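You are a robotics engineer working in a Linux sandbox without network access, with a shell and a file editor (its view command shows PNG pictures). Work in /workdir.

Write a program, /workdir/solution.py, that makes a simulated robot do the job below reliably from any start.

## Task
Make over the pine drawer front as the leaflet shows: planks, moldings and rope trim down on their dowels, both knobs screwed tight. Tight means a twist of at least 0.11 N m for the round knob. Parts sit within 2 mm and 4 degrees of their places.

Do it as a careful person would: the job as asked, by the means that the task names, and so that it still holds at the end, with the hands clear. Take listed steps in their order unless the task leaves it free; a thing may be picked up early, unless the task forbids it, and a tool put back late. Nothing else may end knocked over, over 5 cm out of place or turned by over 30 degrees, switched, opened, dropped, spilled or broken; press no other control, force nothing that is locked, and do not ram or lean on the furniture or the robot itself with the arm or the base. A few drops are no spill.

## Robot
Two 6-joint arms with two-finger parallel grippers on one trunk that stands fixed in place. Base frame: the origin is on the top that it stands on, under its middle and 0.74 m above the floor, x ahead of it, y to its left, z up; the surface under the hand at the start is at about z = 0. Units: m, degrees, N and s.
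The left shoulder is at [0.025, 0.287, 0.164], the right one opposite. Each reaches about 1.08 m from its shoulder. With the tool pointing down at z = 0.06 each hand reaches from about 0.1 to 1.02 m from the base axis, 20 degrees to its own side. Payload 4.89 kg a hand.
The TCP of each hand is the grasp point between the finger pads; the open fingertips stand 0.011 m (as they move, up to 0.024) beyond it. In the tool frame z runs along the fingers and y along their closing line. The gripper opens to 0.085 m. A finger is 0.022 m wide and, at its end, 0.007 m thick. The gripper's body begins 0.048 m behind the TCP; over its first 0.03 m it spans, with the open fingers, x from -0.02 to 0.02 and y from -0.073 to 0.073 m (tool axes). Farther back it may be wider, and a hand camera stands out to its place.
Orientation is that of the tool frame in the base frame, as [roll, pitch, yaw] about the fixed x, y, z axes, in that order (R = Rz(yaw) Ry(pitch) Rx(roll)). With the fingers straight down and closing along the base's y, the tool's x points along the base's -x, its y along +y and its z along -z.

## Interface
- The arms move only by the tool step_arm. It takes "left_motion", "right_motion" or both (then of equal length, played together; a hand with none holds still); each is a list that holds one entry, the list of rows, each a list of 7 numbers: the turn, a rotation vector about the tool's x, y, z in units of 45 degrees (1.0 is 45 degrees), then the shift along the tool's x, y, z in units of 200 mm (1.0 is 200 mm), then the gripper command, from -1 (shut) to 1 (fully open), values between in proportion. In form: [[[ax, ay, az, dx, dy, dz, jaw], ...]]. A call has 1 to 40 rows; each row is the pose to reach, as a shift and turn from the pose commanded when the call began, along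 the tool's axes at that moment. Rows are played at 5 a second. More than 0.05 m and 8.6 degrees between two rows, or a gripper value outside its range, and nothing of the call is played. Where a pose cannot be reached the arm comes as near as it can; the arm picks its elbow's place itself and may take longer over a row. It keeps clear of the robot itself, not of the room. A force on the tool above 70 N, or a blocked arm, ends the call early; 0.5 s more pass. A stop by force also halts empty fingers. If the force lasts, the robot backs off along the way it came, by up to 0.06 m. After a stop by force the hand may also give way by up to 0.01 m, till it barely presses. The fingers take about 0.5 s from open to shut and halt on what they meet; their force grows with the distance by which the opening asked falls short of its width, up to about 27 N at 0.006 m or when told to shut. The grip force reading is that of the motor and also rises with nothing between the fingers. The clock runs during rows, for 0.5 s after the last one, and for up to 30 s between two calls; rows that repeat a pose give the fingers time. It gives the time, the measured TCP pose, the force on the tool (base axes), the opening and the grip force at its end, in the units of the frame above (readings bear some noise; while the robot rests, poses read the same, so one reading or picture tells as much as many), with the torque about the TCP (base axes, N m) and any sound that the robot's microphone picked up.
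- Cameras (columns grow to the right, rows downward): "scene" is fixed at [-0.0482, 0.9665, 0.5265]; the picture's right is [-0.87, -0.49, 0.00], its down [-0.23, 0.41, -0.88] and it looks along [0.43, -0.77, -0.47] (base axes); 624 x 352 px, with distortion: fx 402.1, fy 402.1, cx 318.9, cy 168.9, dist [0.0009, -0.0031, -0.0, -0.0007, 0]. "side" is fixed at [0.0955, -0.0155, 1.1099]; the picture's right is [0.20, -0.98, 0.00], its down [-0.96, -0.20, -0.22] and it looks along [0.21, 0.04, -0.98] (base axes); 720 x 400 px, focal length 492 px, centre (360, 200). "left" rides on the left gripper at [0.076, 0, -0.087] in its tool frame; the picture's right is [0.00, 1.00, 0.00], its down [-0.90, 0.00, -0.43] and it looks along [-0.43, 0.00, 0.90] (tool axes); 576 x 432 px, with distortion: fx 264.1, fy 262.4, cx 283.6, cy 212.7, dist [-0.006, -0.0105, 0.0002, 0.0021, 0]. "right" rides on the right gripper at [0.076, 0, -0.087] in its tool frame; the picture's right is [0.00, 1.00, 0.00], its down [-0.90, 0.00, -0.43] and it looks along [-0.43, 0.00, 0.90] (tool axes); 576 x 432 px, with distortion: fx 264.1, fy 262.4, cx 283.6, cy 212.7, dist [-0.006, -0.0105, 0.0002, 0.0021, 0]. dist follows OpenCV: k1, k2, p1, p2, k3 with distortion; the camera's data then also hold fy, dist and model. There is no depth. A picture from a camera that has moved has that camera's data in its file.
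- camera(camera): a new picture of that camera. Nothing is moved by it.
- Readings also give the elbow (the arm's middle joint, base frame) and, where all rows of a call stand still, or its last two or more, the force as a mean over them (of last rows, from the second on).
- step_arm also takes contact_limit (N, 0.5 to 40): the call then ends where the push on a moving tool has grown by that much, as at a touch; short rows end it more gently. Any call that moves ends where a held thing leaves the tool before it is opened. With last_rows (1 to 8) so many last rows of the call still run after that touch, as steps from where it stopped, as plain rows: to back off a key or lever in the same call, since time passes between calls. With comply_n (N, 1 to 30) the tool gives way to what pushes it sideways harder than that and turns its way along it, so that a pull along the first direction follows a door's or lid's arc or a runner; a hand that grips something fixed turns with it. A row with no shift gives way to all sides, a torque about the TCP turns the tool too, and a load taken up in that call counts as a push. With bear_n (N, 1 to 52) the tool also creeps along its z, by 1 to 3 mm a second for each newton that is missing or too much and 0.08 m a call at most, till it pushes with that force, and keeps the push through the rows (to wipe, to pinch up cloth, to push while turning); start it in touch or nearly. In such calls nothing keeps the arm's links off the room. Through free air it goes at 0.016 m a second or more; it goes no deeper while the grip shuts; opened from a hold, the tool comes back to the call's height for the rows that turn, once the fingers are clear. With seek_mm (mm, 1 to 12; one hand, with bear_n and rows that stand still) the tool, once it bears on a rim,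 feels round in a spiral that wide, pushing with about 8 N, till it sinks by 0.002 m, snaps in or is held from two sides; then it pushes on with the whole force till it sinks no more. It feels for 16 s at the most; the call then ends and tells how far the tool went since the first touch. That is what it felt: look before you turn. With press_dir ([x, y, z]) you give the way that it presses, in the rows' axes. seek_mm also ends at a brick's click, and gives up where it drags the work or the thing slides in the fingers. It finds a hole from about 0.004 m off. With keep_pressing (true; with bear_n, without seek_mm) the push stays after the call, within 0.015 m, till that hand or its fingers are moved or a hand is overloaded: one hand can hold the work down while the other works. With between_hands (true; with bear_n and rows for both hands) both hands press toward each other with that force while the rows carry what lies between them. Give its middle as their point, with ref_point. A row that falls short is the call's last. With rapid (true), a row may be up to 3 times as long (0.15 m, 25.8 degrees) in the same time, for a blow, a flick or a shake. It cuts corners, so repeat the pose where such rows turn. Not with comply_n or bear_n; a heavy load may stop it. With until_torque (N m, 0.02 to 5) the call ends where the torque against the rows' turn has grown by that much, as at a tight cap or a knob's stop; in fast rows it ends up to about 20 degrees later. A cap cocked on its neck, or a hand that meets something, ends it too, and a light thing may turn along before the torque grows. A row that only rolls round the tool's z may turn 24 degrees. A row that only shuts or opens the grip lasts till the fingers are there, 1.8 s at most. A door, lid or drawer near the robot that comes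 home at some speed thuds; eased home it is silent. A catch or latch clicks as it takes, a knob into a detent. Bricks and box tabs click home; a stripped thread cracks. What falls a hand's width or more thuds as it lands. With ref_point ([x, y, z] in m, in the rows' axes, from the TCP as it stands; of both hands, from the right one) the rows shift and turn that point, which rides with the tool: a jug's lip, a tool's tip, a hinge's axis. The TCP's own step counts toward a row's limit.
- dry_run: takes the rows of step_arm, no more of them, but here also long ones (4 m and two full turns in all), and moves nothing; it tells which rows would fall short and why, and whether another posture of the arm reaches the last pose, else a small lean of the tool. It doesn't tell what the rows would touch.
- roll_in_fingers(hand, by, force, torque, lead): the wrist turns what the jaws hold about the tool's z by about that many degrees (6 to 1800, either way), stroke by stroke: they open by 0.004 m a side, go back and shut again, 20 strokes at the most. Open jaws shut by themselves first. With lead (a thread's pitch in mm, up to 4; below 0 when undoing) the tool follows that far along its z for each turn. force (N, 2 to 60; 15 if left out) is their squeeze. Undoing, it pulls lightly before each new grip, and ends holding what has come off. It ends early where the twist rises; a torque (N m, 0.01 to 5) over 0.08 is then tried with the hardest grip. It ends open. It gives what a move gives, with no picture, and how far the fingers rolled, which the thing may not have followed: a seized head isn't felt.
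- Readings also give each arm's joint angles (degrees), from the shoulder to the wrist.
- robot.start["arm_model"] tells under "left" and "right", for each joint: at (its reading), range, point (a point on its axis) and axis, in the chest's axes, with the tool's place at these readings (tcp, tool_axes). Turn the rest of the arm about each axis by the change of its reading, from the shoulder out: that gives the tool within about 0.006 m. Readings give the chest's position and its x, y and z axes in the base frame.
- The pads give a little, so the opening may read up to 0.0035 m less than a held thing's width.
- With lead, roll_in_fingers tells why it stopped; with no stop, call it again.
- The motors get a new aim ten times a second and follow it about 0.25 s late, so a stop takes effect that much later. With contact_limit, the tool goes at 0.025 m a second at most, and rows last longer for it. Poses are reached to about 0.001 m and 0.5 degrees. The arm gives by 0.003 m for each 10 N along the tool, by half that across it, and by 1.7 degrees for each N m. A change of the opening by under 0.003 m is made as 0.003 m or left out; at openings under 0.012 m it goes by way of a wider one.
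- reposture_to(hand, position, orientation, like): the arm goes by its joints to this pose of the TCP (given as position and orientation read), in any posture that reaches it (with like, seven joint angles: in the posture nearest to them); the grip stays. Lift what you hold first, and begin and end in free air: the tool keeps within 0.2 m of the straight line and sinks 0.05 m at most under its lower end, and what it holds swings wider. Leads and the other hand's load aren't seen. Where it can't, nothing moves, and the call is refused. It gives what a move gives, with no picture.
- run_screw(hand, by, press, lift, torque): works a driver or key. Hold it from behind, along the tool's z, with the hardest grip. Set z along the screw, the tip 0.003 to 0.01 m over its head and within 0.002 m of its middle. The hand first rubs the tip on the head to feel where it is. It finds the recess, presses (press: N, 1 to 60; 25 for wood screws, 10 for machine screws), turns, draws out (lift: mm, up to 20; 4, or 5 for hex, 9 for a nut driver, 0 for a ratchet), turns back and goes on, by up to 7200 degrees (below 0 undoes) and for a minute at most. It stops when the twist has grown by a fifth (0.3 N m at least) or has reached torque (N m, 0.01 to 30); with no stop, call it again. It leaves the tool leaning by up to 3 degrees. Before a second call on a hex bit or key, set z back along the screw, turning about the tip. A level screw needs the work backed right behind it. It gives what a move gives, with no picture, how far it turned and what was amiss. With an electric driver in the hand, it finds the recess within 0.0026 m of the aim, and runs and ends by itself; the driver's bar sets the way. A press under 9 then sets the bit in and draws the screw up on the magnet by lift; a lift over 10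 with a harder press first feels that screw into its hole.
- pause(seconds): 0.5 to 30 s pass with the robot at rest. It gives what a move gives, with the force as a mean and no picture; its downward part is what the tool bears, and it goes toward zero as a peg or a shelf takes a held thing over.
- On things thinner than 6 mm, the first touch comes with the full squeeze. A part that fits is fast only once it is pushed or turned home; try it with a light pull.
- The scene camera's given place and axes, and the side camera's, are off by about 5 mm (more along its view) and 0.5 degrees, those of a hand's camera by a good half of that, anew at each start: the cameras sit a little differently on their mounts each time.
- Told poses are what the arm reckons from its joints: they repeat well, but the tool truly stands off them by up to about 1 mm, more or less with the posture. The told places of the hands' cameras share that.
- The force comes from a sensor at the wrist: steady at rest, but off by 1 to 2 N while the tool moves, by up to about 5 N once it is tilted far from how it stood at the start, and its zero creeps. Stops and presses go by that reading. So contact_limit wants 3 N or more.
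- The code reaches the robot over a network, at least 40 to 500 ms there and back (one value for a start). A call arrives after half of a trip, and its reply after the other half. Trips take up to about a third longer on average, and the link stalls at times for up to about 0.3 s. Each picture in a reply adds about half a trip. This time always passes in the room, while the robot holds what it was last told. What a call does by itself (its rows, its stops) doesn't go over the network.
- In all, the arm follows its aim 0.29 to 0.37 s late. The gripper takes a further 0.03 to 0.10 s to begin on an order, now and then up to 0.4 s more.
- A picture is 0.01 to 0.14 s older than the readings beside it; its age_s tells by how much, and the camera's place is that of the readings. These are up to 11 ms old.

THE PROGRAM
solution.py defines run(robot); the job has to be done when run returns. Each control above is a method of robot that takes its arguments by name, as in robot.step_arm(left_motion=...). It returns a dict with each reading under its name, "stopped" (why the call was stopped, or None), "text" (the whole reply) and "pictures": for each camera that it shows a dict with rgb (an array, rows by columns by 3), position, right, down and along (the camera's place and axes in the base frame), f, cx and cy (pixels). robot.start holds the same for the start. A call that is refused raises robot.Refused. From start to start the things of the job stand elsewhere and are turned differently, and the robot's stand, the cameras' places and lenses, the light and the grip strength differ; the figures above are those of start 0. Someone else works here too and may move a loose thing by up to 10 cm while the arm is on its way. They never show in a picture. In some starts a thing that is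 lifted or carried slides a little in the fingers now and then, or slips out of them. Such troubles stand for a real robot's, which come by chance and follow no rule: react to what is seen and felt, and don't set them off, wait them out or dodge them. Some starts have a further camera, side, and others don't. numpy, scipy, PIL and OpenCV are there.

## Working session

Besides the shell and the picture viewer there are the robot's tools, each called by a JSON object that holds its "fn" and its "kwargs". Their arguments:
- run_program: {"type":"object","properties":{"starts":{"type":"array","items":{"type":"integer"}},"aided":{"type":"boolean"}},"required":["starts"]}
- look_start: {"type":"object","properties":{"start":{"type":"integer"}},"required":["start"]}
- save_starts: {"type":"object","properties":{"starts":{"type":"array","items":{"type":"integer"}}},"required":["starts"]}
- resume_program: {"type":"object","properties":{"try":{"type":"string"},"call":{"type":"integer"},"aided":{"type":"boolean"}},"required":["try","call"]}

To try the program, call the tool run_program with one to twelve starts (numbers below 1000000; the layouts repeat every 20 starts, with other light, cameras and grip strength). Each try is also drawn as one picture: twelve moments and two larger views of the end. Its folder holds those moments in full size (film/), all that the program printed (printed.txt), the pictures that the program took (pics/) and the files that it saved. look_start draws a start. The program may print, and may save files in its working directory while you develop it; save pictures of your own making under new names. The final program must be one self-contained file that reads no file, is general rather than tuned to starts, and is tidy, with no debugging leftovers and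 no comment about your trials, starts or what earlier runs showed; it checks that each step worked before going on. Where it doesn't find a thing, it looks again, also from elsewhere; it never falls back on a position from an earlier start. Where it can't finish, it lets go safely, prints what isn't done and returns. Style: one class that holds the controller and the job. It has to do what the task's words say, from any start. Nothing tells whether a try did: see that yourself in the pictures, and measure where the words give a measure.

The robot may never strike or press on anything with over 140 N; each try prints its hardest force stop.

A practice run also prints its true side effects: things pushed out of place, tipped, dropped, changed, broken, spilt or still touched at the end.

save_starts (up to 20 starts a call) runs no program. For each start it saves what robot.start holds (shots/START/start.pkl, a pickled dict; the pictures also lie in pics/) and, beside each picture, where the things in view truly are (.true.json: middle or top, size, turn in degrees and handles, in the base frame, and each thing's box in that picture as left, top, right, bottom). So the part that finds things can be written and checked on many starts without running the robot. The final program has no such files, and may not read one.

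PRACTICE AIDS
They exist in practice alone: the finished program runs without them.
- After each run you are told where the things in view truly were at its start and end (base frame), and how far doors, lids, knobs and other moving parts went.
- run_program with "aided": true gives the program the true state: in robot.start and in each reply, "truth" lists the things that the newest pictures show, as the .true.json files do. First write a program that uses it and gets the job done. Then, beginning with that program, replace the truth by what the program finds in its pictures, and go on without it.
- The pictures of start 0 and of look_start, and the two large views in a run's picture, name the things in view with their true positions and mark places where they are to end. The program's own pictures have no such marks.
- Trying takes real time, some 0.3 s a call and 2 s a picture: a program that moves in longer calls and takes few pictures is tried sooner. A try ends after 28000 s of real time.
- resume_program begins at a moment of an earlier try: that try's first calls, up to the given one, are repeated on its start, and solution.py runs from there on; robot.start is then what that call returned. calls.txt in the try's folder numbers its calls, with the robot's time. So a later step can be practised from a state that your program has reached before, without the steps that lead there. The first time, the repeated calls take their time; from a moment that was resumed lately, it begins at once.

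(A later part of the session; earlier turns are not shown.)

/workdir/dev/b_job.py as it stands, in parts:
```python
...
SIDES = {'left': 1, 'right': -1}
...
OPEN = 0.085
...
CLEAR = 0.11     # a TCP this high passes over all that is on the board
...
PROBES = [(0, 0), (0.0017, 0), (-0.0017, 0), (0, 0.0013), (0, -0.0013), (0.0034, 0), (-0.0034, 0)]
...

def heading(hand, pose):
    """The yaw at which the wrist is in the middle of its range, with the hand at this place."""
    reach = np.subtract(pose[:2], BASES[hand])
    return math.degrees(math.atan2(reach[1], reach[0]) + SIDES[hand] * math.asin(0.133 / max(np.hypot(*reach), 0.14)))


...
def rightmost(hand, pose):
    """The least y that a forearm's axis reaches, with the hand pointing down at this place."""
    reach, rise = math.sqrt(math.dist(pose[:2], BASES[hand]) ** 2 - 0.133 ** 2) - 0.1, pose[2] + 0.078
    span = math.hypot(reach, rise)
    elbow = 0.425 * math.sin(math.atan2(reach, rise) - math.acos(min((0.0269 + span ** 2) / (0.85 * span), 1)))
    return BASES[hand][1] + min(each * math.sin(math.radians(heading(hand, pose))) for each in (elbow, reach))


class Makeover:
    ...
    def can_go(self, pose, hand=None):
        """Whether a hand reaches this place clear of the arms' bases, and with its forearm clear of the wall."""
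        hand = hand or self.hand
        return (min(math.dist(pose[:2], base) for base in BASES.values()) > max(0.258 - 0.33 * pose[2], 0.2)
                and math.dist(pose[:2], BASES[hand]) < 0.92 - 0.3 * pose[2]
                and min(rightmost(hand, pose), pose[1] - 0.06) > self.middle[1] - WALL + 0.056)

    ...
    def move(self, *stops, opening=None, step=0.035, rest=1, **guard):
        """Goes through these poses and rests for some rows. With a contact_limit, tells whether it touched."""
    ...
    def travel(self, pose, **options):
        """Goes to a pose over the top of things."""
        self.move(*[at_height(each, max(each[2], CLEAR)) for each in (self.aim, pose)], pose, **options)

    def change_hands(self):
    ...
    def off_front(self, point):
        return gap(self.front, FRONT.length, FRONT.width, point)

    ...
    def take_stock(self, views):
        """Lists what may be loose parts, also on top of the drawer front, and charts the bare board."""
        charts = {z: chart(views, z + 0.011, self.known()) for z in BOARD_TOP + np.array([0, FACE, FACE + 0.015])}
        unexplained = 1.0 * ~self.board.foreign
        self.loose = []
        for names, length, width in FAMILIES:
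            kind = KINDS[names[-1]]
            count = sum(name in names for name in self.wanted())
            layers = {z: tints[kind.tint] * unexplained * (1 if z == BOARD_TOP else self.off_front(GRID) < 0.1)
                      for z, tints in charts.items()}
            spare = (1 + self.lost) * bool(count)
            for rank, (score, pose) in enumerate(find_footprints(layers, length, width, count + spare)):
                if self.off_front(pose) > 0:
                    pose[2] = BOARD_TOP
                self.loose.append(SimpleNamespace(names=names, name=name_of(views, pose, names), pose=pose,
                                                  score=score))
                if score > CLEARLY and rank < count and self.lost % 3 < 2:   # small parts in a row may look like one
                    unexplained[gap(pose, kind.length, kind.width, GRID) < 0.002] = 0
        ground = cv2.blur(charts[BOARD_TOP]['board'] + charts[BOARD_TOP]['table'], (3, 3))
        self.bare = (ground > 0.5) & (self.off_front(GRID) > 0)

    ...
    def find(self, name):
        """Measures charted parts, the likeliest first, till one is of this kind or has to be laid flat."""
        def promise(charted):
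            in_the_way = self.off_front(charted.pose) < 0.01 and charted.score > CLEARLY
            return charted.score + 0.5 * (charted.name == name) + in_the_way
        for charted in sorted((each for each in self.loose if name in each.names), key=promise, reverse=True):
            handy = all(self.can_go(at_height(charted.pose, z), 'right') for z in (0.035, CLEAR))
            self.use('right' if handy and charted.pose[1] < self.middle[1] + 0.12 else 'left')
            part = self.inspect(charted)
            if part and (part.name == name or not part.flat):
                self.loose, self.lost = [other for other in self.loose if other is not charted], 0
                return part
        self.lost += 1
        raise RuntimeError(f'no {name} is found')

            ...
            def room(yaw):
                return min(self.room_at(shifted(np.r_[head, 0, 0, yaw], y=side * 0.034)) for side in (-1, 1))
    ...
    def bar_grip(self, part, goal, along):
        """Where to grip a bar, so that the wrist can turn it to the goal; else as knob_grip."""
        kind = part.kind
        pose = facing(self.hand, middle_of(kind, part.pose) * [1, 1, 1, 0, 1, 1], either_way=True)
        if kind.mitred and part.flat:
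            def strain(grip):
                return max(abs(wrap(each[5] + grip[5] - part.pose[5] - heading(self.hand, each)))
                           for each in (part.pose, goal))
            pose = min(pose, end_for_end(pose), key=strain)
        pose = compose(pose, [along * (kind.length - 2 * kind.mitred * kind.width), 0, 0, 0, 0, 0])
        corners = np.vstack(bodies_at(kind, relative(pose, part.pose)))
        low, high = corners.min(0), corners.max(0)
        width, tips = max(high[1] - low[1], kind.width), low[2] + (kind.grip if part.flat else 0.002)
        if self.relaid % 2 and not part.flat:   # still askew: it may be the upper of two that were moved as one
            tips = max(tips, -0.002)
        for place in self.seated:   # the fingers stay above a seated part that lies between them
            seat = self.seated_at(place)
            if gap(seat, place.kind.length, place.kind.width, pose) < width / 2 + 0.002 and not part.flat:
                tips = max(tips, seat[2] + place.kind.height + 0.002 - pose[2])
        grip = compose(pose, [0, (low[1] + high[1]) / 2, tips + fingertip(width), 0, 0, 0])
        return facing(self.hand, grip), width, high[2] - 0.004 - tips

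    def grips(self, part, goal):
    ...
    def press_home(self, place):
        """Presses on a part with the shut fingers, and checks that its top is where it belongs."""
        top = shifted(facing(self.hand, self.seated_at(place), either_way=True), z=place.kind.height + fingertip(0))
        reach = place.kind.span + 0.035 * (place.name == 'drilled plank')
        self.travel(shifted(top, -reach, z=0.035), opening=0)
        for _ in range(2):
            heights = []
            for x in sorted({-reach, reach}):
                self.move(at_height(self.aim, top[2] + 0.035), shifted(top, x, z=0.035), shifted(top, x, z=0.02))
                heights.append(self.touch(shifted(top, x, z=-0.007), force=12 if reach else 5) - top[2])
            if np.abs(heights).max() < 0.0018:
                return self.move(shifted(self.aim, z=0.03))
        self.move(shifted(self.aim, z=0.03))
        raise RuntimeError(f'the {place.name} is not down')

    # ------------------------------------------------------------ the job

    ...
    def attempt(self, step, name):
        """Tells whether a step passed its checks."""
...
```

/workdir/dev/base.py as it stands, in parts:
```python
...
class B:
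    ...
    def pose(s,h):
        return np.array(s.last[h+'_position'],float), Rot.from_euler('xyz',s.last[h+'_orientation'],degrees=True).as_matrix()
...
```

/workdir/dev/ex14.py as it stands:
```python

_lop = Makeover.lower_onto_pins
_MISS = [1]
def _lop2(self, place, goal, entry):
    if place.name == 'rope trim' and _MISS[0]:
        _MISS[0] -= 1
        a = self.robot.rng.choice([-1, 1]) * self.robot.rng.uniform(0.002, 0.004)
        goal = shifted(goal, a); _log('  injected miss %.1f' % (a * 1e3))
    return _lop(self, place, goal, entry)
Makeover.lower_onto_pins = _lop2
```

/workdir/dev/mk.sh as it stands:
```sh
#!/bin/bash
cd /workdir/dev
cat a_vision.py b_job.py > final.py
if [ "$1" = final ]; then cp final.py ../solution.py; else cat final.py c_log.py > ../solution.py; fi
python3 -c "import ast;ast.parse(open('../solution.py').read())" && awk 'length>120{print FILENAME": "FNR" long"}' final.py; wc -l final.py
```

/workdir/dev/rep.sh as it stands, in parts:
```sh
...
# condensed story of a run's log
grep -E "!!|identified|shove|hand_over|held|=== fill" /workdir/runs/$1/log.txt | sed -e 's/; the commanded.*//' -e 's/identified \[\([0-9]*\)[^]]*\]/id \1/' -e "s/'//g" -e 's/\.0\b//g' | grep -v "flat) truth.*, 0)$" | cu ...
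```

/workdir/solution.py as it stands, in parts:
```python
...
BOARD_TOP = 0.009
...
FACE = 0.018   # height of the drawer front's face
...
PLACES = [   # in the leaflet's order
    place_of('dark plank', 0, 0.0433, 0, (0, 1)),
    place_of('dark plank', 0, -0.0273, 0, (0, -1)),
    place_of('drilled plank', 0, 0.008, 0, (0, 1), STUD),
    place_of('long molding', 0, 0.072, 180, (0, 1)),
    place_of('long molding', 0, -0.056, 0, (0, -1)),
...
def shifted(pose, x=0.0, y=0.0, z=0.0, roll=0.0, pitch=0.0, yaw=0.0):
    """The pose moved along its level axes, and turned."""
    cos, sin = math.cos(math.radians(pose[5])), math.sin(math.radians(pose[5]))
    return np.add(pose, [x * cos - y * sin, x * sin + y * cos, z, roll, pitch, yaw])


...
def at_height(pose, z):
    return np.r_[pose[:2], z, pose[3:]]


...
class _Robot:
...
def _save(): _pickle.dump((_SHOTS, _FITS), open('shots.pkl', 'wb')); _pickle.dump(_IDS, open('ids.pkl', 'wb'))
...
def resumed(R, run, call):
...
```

```bash
cd /workdir/dev; python3 - <<'EOF'
def sub(f,a,b):
    s=open(f).read(); assert s.count(a)==1,(f,a,s.count(a)); open(f,'w').write(s.replace(a,b))
sub('b_job.py','''        """Goes to a pose over the top of things."""
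        self.move(*[at_height(each, max(each[2], CLEAR)) for each in (self.aim, pose)], pose, **options)
''','''        """Goes to a pose over the top of things, and round the places where the arm has no room."""
        start, end = raised(self.aim), raised(pose)
        between = np.linspace(start, end, 2 + int(math.dist(start[:3], end[:3]) / 0.035))[1:-1]
        self.move(start, *map(self.eased, between), end, pose, **options)
''')
sub('b_job.py','''def heading(hand, pose):
''','''def raised(pose):
    return at_height(pose, max(pose[2], CLEAR))


def heading(hand, pose):
''')
sub('b_job.py','''min(rightmost(hand, pose), pose[1] - 0.06)''','''min(rightmost(hand, raised(pose)), pose[1] - 0.06)''')
sub('b_job.py','''            handy = all(self.can_go(at_height(charted.pose, z), 'right') for z in (0.035, CLEAR))
''','''            handy = self.can_go(at_height(charted.pose, 0.035), 'right')
''')
sub('b_job.py','''                if self.off_front(pose) > 0:
                    pose[2] = BOARD_TOP
''','''                pose[2] = BOARD_TOP if self.off_front(pose) > 0 else max(pose[2], BOARD_TOP + FACE)
''')
sub('b_job.py','''width, high[2] - 0.004 - tips
''','''width, max(high[2] - 0.004 - tips, 0.001)
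''')
sub('b_job.py','''                return self.move(shifted(self.aim, z=0.03))
        self.move(shifted(self.aim, z=0.03))
''','''                return self.move(shifted(self.aim, z=0.03))
            if reach and min(heights) > 0.004:   # a bar that stands on its pins may drop if it is rubbed to and fro
                self.move(*[shifted(self.aim, x, y, -0.001) for x, y in PROBES], step=0.001)
        self.move(shifted(self.aim, z=0.03))
''')
EOF
./mk.sh; cat > ex15.py <<'EOF'

def run(robot):
    R = _Robot(robot); j = resumed(R, RUN, CALL)
    j.middle = j.front[:2] + [0.065, 0]
    for h in SIDES: j.openings[h] = min(j.reading[h + '_opening'], OPEN)
    j.attempt(lambda: j.press_home(PLACES[7]), 'x')
    _save()
EOF
cat ex15.py >> ../solution.py; echo "RUN, CALL = '033_start67', 376" >> ../solution.py; grep -h "injected\|press_home rope" ../runs/033_start*/log.txt | grep -A1 injected
```

```text
1352 final.py
[624]   injected miss -3.8
[637] > press_home rope trim call 381
--
[696]   injected miss 2.3
[704] > press_home rope trim call 366
--
[669]   injected miss -2.7
[676] > press_home rope trim call 376
--
[757]   injected miss -3.5
[765] > press_home rope trim call 427
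--
[625]   injected miss -3.7
[638] > press_home rope trim call 374
--
[782]   injected miss 3.4
[796] > press_home rope trim call 435
```

{"fn": "resume_program", "kwargs": {"try": "033_start67", "call": 376, "aided": true}}

```text
start 67: the program ran to its end; ended at 709 s after 14 calls; force stops 0; side effects: none; picture: runs/034_start67/film.png
truly, at the start (base frame, m): pine drawer front middle [0.272, 0.076, 0.028], turned -90.0 degrees; long molding middle [0.403, 0.076, 0.018], turned -90.0 degrees; long molding middle [0.449, 0.057, 0.018], turned 93.0 degrees; short molding middle [0.267, -0.144, 0.018], turned -180.0 degrees; short molding middle [0.267, -0.199, 0.018], turned 0.0 degrees; drilled plank middle [0.325, 0.371, 0.015], turned 0.0 degrees; dark plank middle [0.325, 0.304, 0.015], turned 0.0 degrees; dark plank middle [0.325, 0.438, 0.015], turned 0.0 degrees; rope trim middle [0.337, -0.269, 0.017], turned 0.0 degrees; round knob middle [0.402, -0.144, 0.026], turned -90.0 degrees; round knob middle [0.417, -0.204, 0.026], turned -69.0 degrees; drawer front leaflet middle [0.628, 0.069, 0.133], turned -90.0 degrees; drawer front work board middle [0.337, 0.076, 0.005], turned -90.0 degrees
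truly, at the end (base frame, m): pine drawer front middle [0.272, 0.076, 0.028], turned -90.0 degrees; long molding middle [0.216, 0.077, 0.036], turned -90.0 degrees; long molding middle [0.345, 0.076, 0.036], turned 90.0 degrees; short molding middle [0.28, 0.236, 0.036], turned 180.0 degrees; short molding middle [0.28, -0.083, 0.036], turned 0.0 degrees; drilled plank middle [0.28, 0.077, 0.033], turned -90.0 degrees; dark plank middle [0.315, 0.076, 0.033], turned -90.0 degrees; dark plank middle [0.245, 0.076, 0.033], turned -90.0 degrees; rope trim middle [0.197, 0.076, 0.035], turned 90.0 degrees; round knob middle [0.402, -0.144, 0.026], turned -90.0 degrees; round knob middle [0.417, -0.204, 0.026], turned -69.0 degrees; drawer front work board middle [0.337, 0.076, 0.005], turned -90.0 degrees; drawer front leaflet middle [0.628, 0.069, 0.133], turned -90.0 degrees
```

```bash
cd /workdir; cat runs/034_start67/log.txt | cut -c1-170
```

```text
[676] > press_home rope trim call 378
[684]   touch above end 13.7 stopped [196.7, 16.4, 73.5, 0.3, 0.2, 90.0] off [0.4, -0.1] [-0.7, 0.3, 1.5] 0.0
[689]   touch above end 13.7 stopped [196.4, 136.6, 73.5, -0.1, -0.1, 90.0] off [0.1, 0.1] [-1.0, 0.8, 0.9] 0.0
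[702]   touch above end 6.6 stopped [196.1, 16.4, 66.4, -0.1, -0.1, 90.0] off [-0.2, -0.1] [-0.7, 1.0, 1.5] 0.0
[708]   touch above end 6.6 stopped [196.6, 136.8, 66.4, -0.1, 0.0, 90.0] off [0.3, 0.3] [-0.8, 0.9, 1.2] 0.0
```

```bash
cd /workdir/dev; ./mk.sh; cat ex14.py >> ../solution.py; echo "DROP.update({k: 0.45 for k in range(10)})" >> ../solution.py
```

```text
1352 final.py
```

{"fn": "run_program", "kwargs": {"starts": [60,62,70,72,76,77,87,93], "aided": true}}

```text
start 60: the program ran to its end; ended at 2109 s after 946 calls; force stops 0; side effects: none; picture: runs/035_start60/film.png
truly, at the start (base frame, m): pine drawer front middle [0.298, 0.073, 0.028], turned -89.0 degrees; long molding middle [0.429, 0.075, 0.018], turned -89.0 degrees; long molding middle [0.483, 0.077, 0.018], turned 91.0 degrees; short molding middle [0.298, -0.147, 0.018], turned -179.0 degrees; short molding middle [0.299, -0.203, 0.018], turned 1.0 degrees; drilled plank middle [0.345, 0.369, 0.015], turned 1.0 degrees; dark plank middle [0.346, 0.302, 0.015], turned 1.0 degrees; dark plank middle [0.356, 0.532, 0.014], turned 13.0 degrees; rope trim middle [0.371, -0.271, 0.017], turned 1.0 degrees; round knob middle [0.433, -0.145, 0.026], turned -89.0 degrees; round knob middle [0.435, -0.206, 0.026], turned -89.0 degrees; drawer front leaflet middle [0.678, 0.113, 0.133], turned -89.0 degrees; drawer front work board middle [0.363, 0.074, 0.005], turned -89.0 degrees
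truly, at the end (base frame, m): pine drawer front middle [0.296, 0.071, 0.028], turned -89.0 degrees; long molding middle [0.369, 0.073, 0.036], turned 91.0 degrees; long molding middle [0.24, 0.07, 0.036], turned -89.0 degrees; short molding middle [0.307, -0.088, 0.036], turned 1.0 degrees; short molding middle [0.301, 0.231, 0.036], turned -179.0 degrees; drilled plank middle [0.305, 0.072, 0.033], turned -89.0 degrees; dark plank middle [0.339, 0.072, 0.033], turned -89.0 degrees; dark plank middle [0.269, 0.071, 0.033], turned -89.0 degrees; rope trim middle [0.221, 0.07, 0.035], turned 91.0 degrees; round knob middle [0.303, 0.157, 0.056], turned 132.0 degrees; round knob middle [0.306, -0.013, 0.056], turned 15.0 degrees
dark plank: the dark plank has moved
dark plank: the dark plank lay askew and is laid flat first
long molding: test drop: the held thing left the tool
long molding: the long molding lay askew and is laid flat first
short molding: test drop: the held thing left the tool
short molding: stopped in row 4 (right hand): the held thing left the tool; the commanded pose is now the measured one
knob: test drop: the held thing left the tool
knob: the knob lay askew and is laid flat first
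knob: the knob lay askew and is laid flat first
The drawer front is made over.

start 62: the program ran to its end; ended at 1630 s after 851 calls; force stops 1, the hardest at 73 N; side effects: none; picture: runs/035_start62/film.png
truly, at the start (base frame, m): pine drawer front middle [0.307, 0.055, 0.028], turned 87.0 degrees; long molding middle [0.454, 0.1, 0.018], turned -86.0 degrees; long molding middle [0.506, 0.076, 0.018], turned 90.0 degrees; short molding middle [0.317, -0.144, 0.018], turned -180.0 degrees; short molding middle [0.317, -0.199, 0.018], turned 0.0 degrees; drilled plank middle [0.375, 0.371, 0.015], turned 0.0 degrees; dark plank middle [0.375, 0.304, 0.015], turned 0.0 degrees; dark plank middle [0.375, 0.438, 0.015], turned 0.0 degrees; rope trim middle [0.387, -0.269, 0.017], turned 0.0 degrees; round knob middle [0.452, -0.144, 0.026], turned -90.0 degrees; round knob middle [0.452, -0.206, 0.026], turned -90.0 degrees; drawer front leaflet middle [0.682, 0.076, 0.133], turned -90.0 degrees; drawer front work board middle [0.387, 0.076, 0.005], turned -90.0 degrees
truly, at the end (base frame, m): pine drawer front middle [0.307, 0.055, 0.028], turned 87.0 degrees; long molding middle [0.454, 0.1, 0.018], turned -86.0 degrees; long molding middle [0.506, 0.076, 0.018], turned 90.0 degrees; short molding middle [0.288, -0.175, 0.018], turned -167.0 degrees; short molding middle [0.317, -0.201, 0.018], turned 2.0 degrees; drilled plank middle [0.417, 0.304, 0.015], turned -2.0 degrees; dark plank middle [0.264, 0.057, 0.033], turned -93.0 degrees; dark plank middle [0.167, -0.137, 0.006], turned -99.0 degrees; rope trim middle [0.387, -0.269, 0.017], turned 0.0 degrees; round knob middle [0.452, -0.144, 0.026], turned -90.0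 degrees; round knob middle [0.452, -0.206, 0.026], turned -90.0 degrees
dark plank: test drop: the held thing left the tool
dark plank: no dark plank is found
dark plank: the dark plank lay askew and is laid flat first
dark plank: the dark plank is not gripped well
dark plank: the dark plank is not gripped well
dark plank: the dark plank is not gripped well
dark plank: the fingers had no room beside the dark plank
dark plank: the dark plank is not gripped well
dark plank: the dark plank is not gripped well
dark plank: the fingers had no room beside the dark plank
dark plank: stopped in row 4 (left hand): the held thing left the tool; the commanded pose is now the measured one
dark plank: stopped in row 5 (left hand): the force on the tool passed its limit at 73 N (the readings are from after the stop); the commanded pose is now the measured one
dark plank: stopped in row 4 (left hand): the held thing left the tool; the commanded pose is now the measured one
Not done: dark plank, drilled plank, long molding, long molding, short molding, short molding, rope trim, knob, knob

start 70: the program ran to its end; ended at 2385 s after 1052 calls; force stops 0; side effects: none; picture: runs/035_start70/film.png
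truly, at the start (base frame, m): pine drawer front middle [0.272, 0.076, 0.028], turned -90.0 degrees; long molding middle [0.403, 0.076, 0.018], turned -90.0 degrees; long molding middle [0.456, 0.076, 0.018], turned 90.0 degrees; short molding middle [0.267, -0.144, 0.018], turned -180.0 degrees; short molding middle [0.267, -0.199, 0.018], turned 0.0 degrees; drilled plank middle [0.325, 0.371, 0.015], turned 0.0 degrees; dark plank middle [0.325, 0.304, 0.015], turned 0.0 degrees; dark plank middle [0.325, 0.438, 0.015], turned 0.0 degrees; rope trim middle [0.337, -0.269, 0.017], turned 0.0 degrees; round knob middle [0.402, -0.144, 0.026], turned -90.0 degrees; round knob middle [0.417, -0.202, 0.026], turned 129.0 degrees; drawer front leaflet middle [0.633, 0.101, 0.133], turned -90.0 degrees; drawer front work board middle [0.337, 0.076, 0.005], turned -90.0 degrees
truly, at the end (base frame, m): pine drawer front middle [0.27, 0.074, 0.028], turned -90.0 degrees; long molding middle [0.342, 0.073, 0.036], turned 90.0 degrees; long molding middle [0.214, 0.074, 0.036], turned -90.0 degrees; short molding middle [0.277, -0.086, 0.036], turned 0.0 degrees; short molding middle [0.279, 0.233, 0.036], turned 180.0 degrees; drilled plank middle [0.277, 0.073, 0.033], turned -90.0 degrees; dark plank middle [0.243, 0.073, 0.033], turned 90.0 degrees; dark plank middle [0.313, 0.074, 0.033], turned -90.0 degrees; rope trim middle [0.194, 0.074, 0.035], turned 90.0 degrees; round knob middle [0.277, -0.011, 0.056], turned -8.0 degrees; round knob middle [0.278, 0.159, 0.056], turned 110.0 degrees
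dark plank: stopped in row 2 (left hand): the held thing left the tool; the commanded pose is now the measured one
dark plank: the dark plank is not down
dark plank: the dark plank lay askew and is laid flat first
dark plank: test drop: the held thing left the tool
long molding: test drop: the held thing left the tool
long molding: the long molding lay askew and is laid flat first
long molding: test drop: the held thing left the tool
long molding: the long molding lay askew and is laid flat first
short molding: test drop: the held thing left the tool
short molding: stopped in row 9 (right hand): the arm was blocked; the commanded pose is now the measured one
knob: test drop: the held thing left the tool
knob: the knob lay askew and is laid flat first
The drawer front is made over.

start 72: the program ran to its end; ended at 2345 s after 1111 calls; force stops 0; side effects: none; picture: runs/035_start72/film.png
truly, at the start (base frame, m): pine drawer front middle [0.266, 0.069, 0.028], turned -89.0 degrees; long molding middle [0.397, 0.071, 0.018], turned -89.0 degrees; long molding middle [0.45, 0.071, 0.018], turned 91.0 degrees; short molding middle [0.264, -0.151, 0.018], turned -179.0 degrees; short molding middle [0.265, -0.206, 0.018], turned 1.0 degrees; drilled plank middle [0.315, 0.365, 0.015], turned 1.0 degrees; dark plank middle [0.316, 0.298, 0.015], turned 1.0 degrees; dark plank middle [0.314, 0.432, 0.015], turned 1.0 degrees; rope trim middle [0.336, -0.275, 0.017], turned 1.0 degrees; round knob middle [0.399, -0.149, 0.026], turned -89.0 degrees; round knob middle [0.413, -0.218, 0.026], turned 51.0 degrees; drawer front leaflet middle [0.632, 0.076, 0.133], turned -90.0 degrees; drawer front work board middle [0.331, 0.07, 0.005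], turned -89.0 degrees
truly, at the end (base frame, m): pine drawer front middle [0.264, 0.067, 0.028], turned -89.0 degrees; long molding middle [0.336, 0.068, 0.036], turned 91.0 degrees; long molding middle [0.208, 0.066, 0.036], turned -89.0 degrees; short molding middle [0.27, 0.226, 0.036], turned -179.0 degrees; short molding middle [0.274, -0.092, 0.036], turned 1.0 degrees; drilled plank middle [0.272, 0.068, 0.033], turned -89.0 degrees; dark plank middle [0.237, 0.067, 0.033], turned 91.0 degrees; dark plank middle [0.307, 0.067, 0.033], turned -89.0 degrees; rope trim middle [0.188, 0.066, 0.035], turned 91.0 degrees; round knob middle [0.271, 0.152, 0.056], turned -79.0 degrees; round knob middle [0.273, -0.018, 0.056], turned 77.0 degrees
dark plank: test drop: the held thing left the tool
dark plank: the dark plank lay askew and is laid flat first
long molding: test drop: the held thing left the tool
long molding: the long molding lay askew and is laid flat first
short molding: test drop: the held thing left the tool
short molding: the short molding is not gripped well
short molding: the short molding is not gripped well
short molding: the short molding lay askew and is laid flat first
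short molding: the short molding lay askew and is laid flat first
rope trim: test drop: the held thing left the tool
rope trim: the rope trim lay askew and is laid flat first
knob: test drop: the held thing left the tool
The drawer front is made over.

start 76: the program ran to its end; ended at 3046 s after 1470 calls; force stops 0; side effects: none; picture: runs/035_start76/film.png
truly, at the start (base frame, m): pine drawer front middle [0.277, 0.025, 0.028], turned -90.0 degrees; long molding middle [0.407, 0.024, 0.018], turned -90.0 degrees; long molding middle [0.461, 0.024, 0.018], turned 90.0 degrees; short molding middle [0.271, -0.195, 0.018], turned 180.0 degrees; short molding middle [0.27, -0.25, 0.018], turned 0.0 degrees; drilled plank middle [0.331, 0.32, 0.015], turned 0.0 degrees; dark plank middle [0.331, 0.253, 0.015], turned 0.0 degrees; dark plank middle [0.327, 0.458, 0.015], turned 10.0 degrees; rope trim middle [0.34, -0.32, 0.017], turned 0.0 degrees; round knob middle [0.406, -0.196, 0.026], turned -90.0 degrees; round knob middle [0.405, -0.258, 0.026], turned -90.0 degrees; drawer front leaflet middle [0.632, 0.026, 0.133], turned -90.0 degrees; drawer front work board middle [0.342, 0.025, 0.005], turned -90.0 degrees
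truly, at the end (base frame, m): pine drawer front middle [0.275, 0.024, 0.028], turned -91.0 degrees; long molding middle [0.219, 0.025, 0.036], turned -91.0 degrees; long molding middle [0.347, 0.022, 0.036], turned 89.0 degrees; short molding middle [0.28, -0.136, 0.036], turned -1.0 degrees; short molding middle [0.285, 0.182, 0.036], turned 179.0 degrees; drilled plank middle [0.283, 0.024, 0.033], turned -91.0 degrees; dark plank middle [0.248, 0.024, 0.033], turned -91.0 degrees; dark plank middle [0.318, 0.023, 0.033], turned -91.0 degrees; rope trim middle [0.199, 0.024, 0.035], turned -91.0 degrees; round knob middle [0.284, 0.108, 0.056], turned 84.0 degrees; round knob middle [0.281, -0.062, 0.056], turned 171.0 degrees
dark plank: test drop: the held thing left the tool
dark plank: the dark plank lay askew and is laid flat first
dark plank: test drop: the held thing left the tool
dark plank: the dark plank lay askew and is laid flat first
drilled plank: test drop: the held thing left the tool
drilled plank: the drilled plank lay askew and is laid flat first
long molding: test drop: the held thing left the tool
long molding: the long molding lay askew and is laid flat first
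rope trim: test drop: the held thing left the tool
rope trim: the rope trim lay askew and is laid flat first
rope trim: the rope trim lay askew and is laid flat first
knob: test drop: the held thing left the tool
knob: the knob lay askew and is laid flat first
knob: the knob has slid in the fingers
knob: the knob has slid in the fingers
knob: the knob lay askew and is laid flat first
knob: the knob has slid in the fingers
knob: test drop: the held thing left the tool
knob: the knob lay askew and is laid flat first
knob: the drawer front is not where it was
The drawer front is made over.

start 77: the program ran to its end; ended at 2198 s after 1070 calls; force stops 0; side effects: none; picture: runs/035_start77/film.png
truly, at the start (base frame, m): pine drawer front middle [0.322, 0.076, 0.028], turned -90.0 degrees; long molding middle [0.453, 0.076, 0.018], turned -90.0 degrees; long molding middle [0.507, 0.091, 0.018], turned 85.0 degrees; short molding middle [0.317, -0.144, 0.018], turned -180.0 degrees; short molding middle [0.317, -0.199, 0.018], turned 0.0 degrees; drilled plank middle [0.375, 0.371, 0.015], turned 0.0 degrees; dark plank middle [0.375, 0.304, 0.015], turned 0.0 degrees; dark plank middle [0.375, 0.438, 0.015], turned 0.0 degrees; rope trim middle [0.387, -0.269, 0.017], turned 0.0 degrees; round knob middle [0.452, -0.144, 0.026], turned -90.0 degrees; round knob middle [0.452, -0.206, 0.026], turned -90.0 degrees; drawer front leaflet middle [0.679, 0.108, 0.133], turned -91.0 degrees; drawer front work board middle [0.387, 0.076, 0.005], turned -90.0 degrees
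truly, at the end (base frame, m): pine drawer front middle [0.32, 0.075, 0.028], turned -90.0 degrees; long molding middle [0.392, 0.074, 0.036], turned 90.0 degrees; long molding middle [0.264, 0.075, 0.036], turned -90.0 degrees; short molding middle [0.328, 0.234, 0.036], turned -180.0 degrees; short molding middle [0.328, -0.085, 0.036], turned 0.0 degrees; drilled plank middle [0.328, 0.075, 0.033], turned -90.0 degrees; dark plank middle [0.363, 0.075, 0.033], turned -90.0 degrees; dark plank middle [0.293, 0.074, 0.033], turned -90.0 degrees; rope trim middle [0.244, 0.074, 0.035], turned 90.0 degrees; round knob middle [0.328, -0.01, 0.056], turned -69.0 degrees; round knob middle [0.328, 0.16, 0.056], turned -85.0 degrees
long molding: test drop: the held thing left the tool
long molding: the long molding lay askew and is laid flat first
laying aside: stopped in row 12 (right hand): the held thing left the tool; the commanded pose is now the measured one
long molding: the long molding lay askew and is laid flat first
short molding: test drop: the held thing left the tool
short molding: the short molding lay askew and is laid flat first
short molding: stopped in row 9 (right hand): the held thing left the tool; the commanded pose is now the measured one
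knob: test drop: the held thing left the tool
knob: the knob lay askew and is laid flat first
knob: test drop: the held thing left the tool
knob: the fingers had no room beside the knob
knob: the fingers had no room beside the knob
knob: the knob lay askew and is laid flat first
The drawer front is made over.

start 87: the program ran to its end; ended at 1762 s after 851 calls; force stops 0; side effects: none; picture: runs/035_start87/film.png
truly, at the start (base frame, m): pine drawer front middle [0.272, 0.076, 0.028], turned -90.0 degrees; long molding middle [0.403, 0.076, 0.018], turned -90.0 degrees; long molding middle [0.449, 0.057, 0.018], turned 93.0 degrees; short molding middle [0.267, -0.144, 0.018], turned -180.0 degrees; short molding middle [0.267, -0.199, 0.018], turned 0.0 degrees; drilled plank middle [0.325, 0.371, 0.015], turned 0.0 degrees; dark plank middle [0.325, 0.304, 0.015], turned 0.0 degrees; dark plank middle [0.325, 0.438, 0.015], turned 0.0 degrees; rope trim middle [0.337, -0.269, 0.017], turned 0.0 degrees; round knob middle [0.402, -0.144, 0.026], turned -90.0 degrees; round knob middle [0.417, -0.204, 0.026], turned -69.0 degrees; drawer front leaflet middle [0.628, 0.069, 0.133], turned -90.0 degrees; drawer front work board middle [0.337, 0.076, 0.005], turned -90.0 degrees
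truly, at the end (base frame, m): pine drawer front middle [0.272, 0.076, 0.028], turned -90.0 degrees; long molding middle [0.403, 0.076, 0.018], turned -90.0 degrees; long molding middle [0.449, 0.057, 0.018], turned 93.0 degrees; short molding middle [0.267, -0.144, 0.018], turned -180.0 degrees; short molding middle [0.267, -0.199, 0.018], turned 0.0 degrees; drilled plank middle [0.364, 0.29, 0.026], turned 180.0 degrees; dark plank middle [0.245, 0.076, 0.033], turned -90.0 degrees; dark plank middle [0.315, 0.076, 0.033], turned -90.0 degrees; rope trim middle [0.337, -0.269, 0.017], turned 0.0 degrees; round knob middle [0.402, -0.144, 0.026], turned -90.0 degrees; round knob middle [0.417, -0.204, 0.026], turned -69.0 degrees
dark plank: the pictures of the drawer front do not agree
drilled plank: test drop: the held thing left the tool
drilled plank: the drilled plank is not gripped well
drilled plank: the drilled plank lay askew and is laid flat first
drilled plank: no drilled plank is found
drilled plank: no drilled plank is found
drilled plank: no drilled plank is found
drilled plank: no drilled plank is found
drilled plank: no drilled plank is found
drilled plank: no drilled plank is found
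drilled plank: no drilled plank is found
drilled plank: no drilled plank is found
drilled plank: no drilled plank is found
Not done: drilled plank, long molding, long molding, short molding, short molding, rope trim, knob, knob

start 93: the program ran to its end; ended at 1739 s after 763 calls; force stops 0; side effects: none; picture: runs/035_start93/film.png
truly, at the start (base frame, m): pine drawer front middle [0.254, 0.02, 0.028], turned -90.0 degrees; long molding middle [0.384, 0.02, 0.018], turned -90.0 degrees; long molding middle [0.438, 0.021, 0.018], turned 90.0 degrees; short molding middle [0.249, -0.2, 0.018], turned -180.0 degrees; short molding middle [0.249, -0.255, 0.018], turned 0.0 degrees; drilled plank middle [0.306, 0.315, 0.015], turned 0.0 degrees; dark plank middle [0.306, 0.248, 0.015], turned 0.0 degrees; dark plank middle [0.306, 0.382, 0.015], turned 0.0 degrees; rope trim middle [0.319, -0.325, 0.017], turned 0.0 degrees; round knob middle [0.384, -0.2, 0.026], turned -90.0 degrees; round knob middle [0.384, -0.262, 0.026], turned -90.0 degrees; drawer front leaflet middle [0.632, -0.068, 0.133], turned -90.0 degrees; drawer front work board middle [0.319, 0.02, 0.005], turned -90.0 degrees
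truly, at the end (base frame, m): pine drawer front middle [0.25, 0.017, 0.028], turned -90.0 degrees; long molding middle [0.322, 0.017, 0.036], turned 89.0 degrees; long molding middle [0.194, 0.018, 0.036], turned -90.0 degrees; short molding middle [0.259, 0.177, 0.036], turned 180.0 degrees; short molding middle [0.257, -0.142, 0.036], turned 0.0 degrees; drilled plank middle [0.258, 0.017, 0.033], turned -91.0 degrees; dark plank middle [0.293, 0.017, 0.033], turned -91.0 degrees; dark plank middle [0.223, 0.018, 0.033], turned -90.0 degrees; rope trim middle [0.175, 0.018, 0.035], turned 90.0 degrees; round knob middle [0.257, -0.068, 0.056], turned 112.0 degrees; round knob middle [0.259, 0.102, 0.056], turned -145.0 degrees
long molding: test drop: the held thing left the tool
long molding: the fingers had no room beside the long molding
long molding: the long molding lay askew and is laid flat first
knob: test drop: the held thing left the tool
knob: the knob lay askew and is laid flat first
The drawer front is made over.
```

```bash
cd /workdir; grep -E "!!|identified|shove|hand_over|held|=== fill|search|stock (dark|drilled)|touch|text" runs/035_start62/log.txt | sed -e 's/; the commanded.*//' -e 's/identified \[\([0-9]*\)[^]]*\]/id \1/' -e "s/'//g" -e 's/\.0\b//g' -e 's/ off \[.*//' | cut -c1-170 | sed -n 12,150p
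```

```text
[181]   stock drilled plank [376, 370, 9, 0, 0, 0] 0.86
[181]   stock dark plank [406, 172, 9, 0, 0, 89.8] 0.69
[181]   stock drilled plank [374, 338, 9, 0, 0, 18.6] 0.39
[212]   id 37 (dark plank, [375, 304.1, 15, 0, 0, -0], flat) truth (dark plank, [0.375, 0.304, 0.015], 0, 0)
[218]   touch above end 0.2 free [375.3, 303.7, 34.7, -0.1, -0.2, 0]
[227]   held [0.1, 0, -27.2, 0, -0, -0] 0.0341
[244]   touch above end 2.3 stopped [263.3, 57.7, 54.5, 0.3, -0.1, -92.9]
[253]   touch above end 7 stopped [269.6, 172.5, 62.8, -0.1, 0.2, -93]
[260]   touch above end 6.9 stopped [258.1, -57.8, 62.7, 0, 0.1, -92.9]
[263] === fill dark plank call 136 shot 47
[284]   search -0 [400, 222.6, 120, 93.3, 17.8, 84.4]
[284]   id 47 None truth (long molding, [0.454, 0.1, 0.018], -86, 0)
[312]   id 53 (drilled plank, [374.9, 370.9, 15, 0, 0, 0.1], flat) truth (drilled plank, [0.375, 0.371, 0.015], 0, 0)
[326]   search 0 [384.4, 359.7, 35.5, 62.3, 3.7, 10.7]
[326]   id 59 None truth (drilled plank, [0.375, 0.371, 0.015], 0, 0)
[326]   !! find no dark plank is found
[336] === fill dark plank call 176 shot 65
[362]   stock drilled plank [374, 370, 9, 0, 0, 0] 0.87
[362]   stock dark plank [262, 58, 27, 0, 0, 86.4] 0.22
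[362]   stock drilled plank [376, 400, 9, 0, 0, 162.7] 0.21
[362]   stock drilled plank [370, 400, 9, 0, 0, 16.9] 0.20
[393]   id 73 (drilled plank, [375, 370.9, 15, 0, 0, 0], flat) truth (drilled plank, [0.375, 0.371, 0.015], 0, 0)
[406]   text 214 right hand out of reach, approached as far as the arm can: row 6 (row 6: the arm would meet the other arm; short by 0.009 m and 0 degrees)
[412]   search -0 [262.4, 58.4, 27.4, -101.1, 0.2, 87.5]
[412]   id 79 None truth (dark plank, [0.264, 0.057, 0.033], -93, 0)
[439]   search 0 [385.6, 376.2, 31.9, -29.5, -4, 170.7]
[439]   id 85 None truth (drilled plank, [0.375, 0.371, 0.015], 0, 0)
[460]   search 7233 [307.2, 369.7, 22.8, 34.7, -0, 9]
[460]   id 91 (dark plank, [307.2, 369.7, 22.8, 34.7, -0, 9], ASKEW) truth (drilled plank, [0.375, 0.371, 0.015], 0, 0)
[472]   touch above end 0.4 free [307.2, 369.8, 31.9, 0, 0.2, 9.1]
[481]   held [-0.2, 0, -16.1, 0, 0, -0] 0.0343
[491]   touch above end 17.4 stopped [354.4, 312.1, 32.5, 0.2, -0.3, -0.1]
[498] === fill dark plank call 260 shot 97
[528]   stock dark plank [188, -72, 9, 0, 0, 79.7] 0.86
[528]   stock drilled plank [420, 312, 9, 0, 0, 0] 0.85
[528]   stock dark plank [234, 18, 42, 0, 0, 62.7] 0.30
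[557]   search 30386 [185.7, -72.4, 23.9, 134.5, -2.9, 79.2]
[557]   id 107 (dark plank, [185.2, -71.5, 25.2, 41.3, 3.2, -100.5], ASKEW) truth (dark plank, [0.187, -0.072, 0.021], -101, 23)
[566]   touch above end -0.6 free [185.3, -72.5, 44.1, 0.2, -3.1, 79.6]
[574]   held [0.4, 6, -20.4, 90, -0, -0] 0
[577]   !! pick the dark plank is not gripped well
[582] === fill dark plank call 304 shot 113
[609]   stock drilled plank [420, 312, 9, 0, 0, 0] 0.81
[609]   stock dark plank [264, 60, 27, 0, 0, 88.1] 0.22
[609]   stock drilled plank [418, 342, 9, 0, 0, 16.9] 0.21
[636]   id 121 (drilled plank, [421.4, 311.9, 15, 0, 0, 0.1], flat) truth (drilled plank, [0.421, 0.312, 0.015], 0, 0)
[649]   text 341 right hand out of reach, approached as far as the arm can: row 6 (row 6: the arm would meet the other arm; short by 0.008 m and 0 degrees)
[655]   search -0 [259.6, -8.5, 32.4, 82.8, 0.8, 87.4]
[655]   id 127 None truth (dark plank, [0.264, 0.057, 0.033], -93, 0)
[683]   search 7892 [355.4, 310.9, 23.3, 37.4, -0, 9]
[683]   id 133 (dark plank, [355.4, 310.9, 23.3, 37.4, -0, 9], ASKEW) truth (drilled plank, [0.421, 0.312, 0.015], 0, 0)
[696]   touch above end -0.7 free [356.5, 310.7, 43, -0.2, -0.2, 9.2]
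[704]   held [-0.5, -6, -21.4, 90, 0, -180] 0
[708]   !! pick the dark plank is not gripped well
[712] === fill dark plank call 370 shot 139
[742]   stock drilled plank [420, 312, 9, 0, 0, 0] 0.86
[742]   stock drilled plank [418, 342, 9, 0, 0, 18.6] 0.21
[742]   stock dark plank [418, 282, 9, 0, 0, 164.4] 0.21
[772]   id 149 (drilled plank, [421.5, 311.8, 15, 0, 0, 0], flat) truth (drilled plank, [0.421, 0.312, 0.015], 0, 0)
[787]   search 8033 [355.4, 312.6, 21.9, -153.1, 0.2, 172.4]
[787]   id 155 (dark plank, [355.4, 312.6, 21.9, -26.9, -0.2, -7.6], ASKEW) truth (drilled plank, [0.421, 0.312, 0.015], 0, 0)
[800]   touch above end 0.7 stopped [477.5, 296.2, 42.2, 0, 0.1, -7.6]
[808]   held [-124.6, 6, -22.2, 90, 0, 0] 0
[811]   !! pick the dark plank is not gripped well
[815] === fill dark plank call 427 shot 161
[842]   stock drilled plank [422, 312, 9, 0, 0, 0] 0.83
[842]   stock dark plank [260, 58, 42, 0, 0, 88.1] 0.21
[842]   stock drilled plank [418, 342, 9, 0, 0, 16.9] 0.21
[873]   id 169 (drilled plank, [421.5, 311.7, 15, 0, 0, 0.1], flat) truth (drilled plank, [0.421, 0.312, 0.015], 0, 0)
[886]   text 465 right hand out of reach, approached as far as the arm can: row 6 (row 6: the arm would meet the other arm; short by 0.008 m and 0 degrees)
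[892]   search -0 [245, -9.3, 60, 55.9, 2, 88.6]
[892]   id 175 None truth (dark plank, [0.264, 0.057, 0.033], -93, 0)
[919]   search 7048 [355.3, 311, 23.4, 36.9, 0.1, 9]
[919]   id 181 (dark plank, [355.3, 311, 23.4, 36.9, 0.1, 9], ASKEW) truth (drilled plank, [0.421, 0.312, 0.015], 0, 0)
[919] > shove dark plank call 483
[931]   touch above end -0.8 free [517.9, 345.1, 35, -0.2, -0.1, 9.1]
[936]   touch above end -0.1 free [443.6, 333.2, 36.9, 0.2, 0, 8.6]
[937]   !! pick the fingers had no room beside the dark plank
[941] === fill dark plank call 489 shot 187
[971]   stock drilled plank [416, 304, 9, 0, 0, 178] 0.86
[971]   stock dark plank [338, 330, 9, 0, 0, 157.6] 0.22
[971]   stock drilled plank [416, 334, 9, 0, 0, 15.3] 0.21
[1003]   id 197 (drilled plank, [417.2, 304.3, 15, 0, 0, 178.5], flat) truth (drilled plank, [0.417, 0.304, 0.015], -2, 0)
[1018]   search 0 [405.4, 313.2, 23.9, -39.9, 0, 165.6]
[1018]   id 203 None truth (drilled plank, [0.417, 0.304, 0.015], -2, 0)
[1038]   search 7284 [352.2, 305.7, 23.2, 36.8, 0, 7.3]
[1038]   id 209 (dark plank, [352.2, 305.7, 23.2, 36.8, 0, 7.3], ASKEW) truth (drilled plank, [0.417, 0.304, 0.015], -2, 0)
[1051]   touch above end -0.5 free [352.8, 305.8, 42.2, -0, 0.2, 7.4]
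[1060]   held [-0.3, -6, -21.6, 90, -0, 180] 0
[1062]   !! pick the dark plank is not gripped well
[1066] === fill dark plank call 558 shot 215
[1093]   stock drilled plank [416, 304, 9, 0, 0, 178] 0.81
[1093]   stock dark plank [262, 60, 27, 0, 0, 86.4] 0.22
[1093]   stock drilled plank [416, 334, 9, 0, 0, 15.3] 0.21
[1123]   id 223 (drilled plank, [417.1, 304.2, 15, 0, 0, 178.5], flat) truth (drilled plank, [0.417, 0.304, 0.015], -2, 0)
[1136]   text 596 right hand out of reach, approached as far as the arm can: row 6 (row 6: the arm would meet the other arm; short by 0.011 m and 0 degrees)
[1143]   search -0 [258.7, -8.9, 31.7, 79.2, -0.5, 87.1]
[1143]   id 229 None truth (dark plank, [0.264, 0.057, 0.033], -93, 0)
[1170]   search 6966 [352.4, 304.8, 23.5, 38.6, -0, 7.3]
[1170]   id 235 (dark plank, [352.4, 304.8, 23.5, 38.6, -0, 7.3], ASKEW) truth (drilled plank, [0.417, 0.304, 0.015], -2, 0)
[1182]   touch above end -0 free [351.8, 304.6, 44, 0, 0.2, 7.5]
[1191]   held [-0.2, -6, -21.3, 90, -0, -180] 0
[1194]   !! pick the dark plank is not gripped well
[1198] === fill dark plank call 625 shot 241
[1227]   stock dark plank [180, -68, 9, 0, 0, 81.4] 0.90
[1227]   stock drilled plank [416, 304, 9, 0, 0, 178] 0.85
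[1227]   stock dark plank [212, -52, 9, 0, 0, 67.8] 0.29
[1254]   search 28795 [178.6, -70.2, 8.2, -3.4, -0.7, 81]
[1254]   id 251 (dark plank, [178.5, -70.1, 9.9, -5.8, -1.1, 81], ASKEW) truth (dark plank, [0.178, -0.07, 0.011], -99, 7)
[1263]   touch above end 16.7 stopped [197.8, 51.3, 48.3, 0.1, -1.1, 81.1]
[1264] > shove dark plank call 661
[1269]   touch above end -0.1 free [196.9, 95, 32.7, -0.2, 0.1, 80.7]
[1274]   touch above end 0 free [184.5, 21.1, 34.7, -0.2, 0.1, 80.7]
[1275]   !! pick the fingers had no room beside the dark plank
[1280] === fill dark plank call 667 shot 257
[1307]   stock drilled plank [416, 304, 9, 0, 0, 178] 0.82
[1307]   stock dark plank [262, 60, 27, 0, 0, 88.1] 0.21
[1307]   stock drilled plank [416, 334, 9, 0, 0, 15.3] 0.20
[1333]   id 265 (drilled plank, [417.1, 304.3, 15, 0, 0, 178.6], flat) truth (drilled plank, [0.417, 0.304, 0.015], -2, 0)
[1346]   text 704 right hand out of reach, approached as far as the arm can: row 6 (row 6: the arm would meet the other arm; short by 0.009 m and 0 degrees)
[1353]   search -0 [258.5, -8.4, 31.5, 78.5, -0.1, 87.3]
[1353]   id 271 None truth (dark plank, [0.264, 0.057, 0.033], -93, 0)
[1380]   search 7570 [352.5, 305.4, 23, 34.9, 0, 7.3]
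[1380]   id 277 (dark plank, [352.5, 305.4, 23, 34.9, 0, 7.3], ASKEW) truth (drilled plank, [0.417, 0.304, 0.015], -2, 0)
[1392]   touch above end 0.1 free [352.2, 305.1, 42.5, 0.1, -0.2, 7.4]
[1401]   !! pick stopped in row 4 (left hand): the held thing left the tool
[1405] === fill dark plank call 731 shot 283
[1434]   stock drilled plank [418, 304, 9, 0, 0, 178] 0.86
[1434]   stock dark plank [332, 332, 9, 0, 0, 157.6] 0.22
[1434]   stock dark plank [550, 322, 9, 0, 0, 18.6] 0.21
[1466]   id 293 (drilled plank, [417.1, 304.3, 15, 0, 0, 178.5], flat) truth (drilled plank, [0.417, 0.304, 0.015], -2, 0)
[1482]   search 0 [398.9, 313.6, 23.4, -38, -0, 165.6]
[1482]   id 299 None truth (drilled plank, [0.417, 0.304, 0.015], -2, 0)
[1502]   !! find stopped in row 5 (left hand): the force on the tool passed its limit at 73 N (the readings are from after the stop)
[1505] === fill dark plank call 789 shot 310
[1531]   stock drilled plank [416, 304, 9, 0, 0, 178] 0.82
[1531]   stock drilled plank [416, 334, 9, 0, 0, 15.3] 0.22
[1531]   stock dark plank [264, 60, 27, 0, 0, 88.1] 0.21
[1562]   id 318 (drilled plank, [417.3, 304.2, 15, 0, 0, 178.5], flat) truth (drilled plank, [0.417, 0.304, 0.015], -2, 0)
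```

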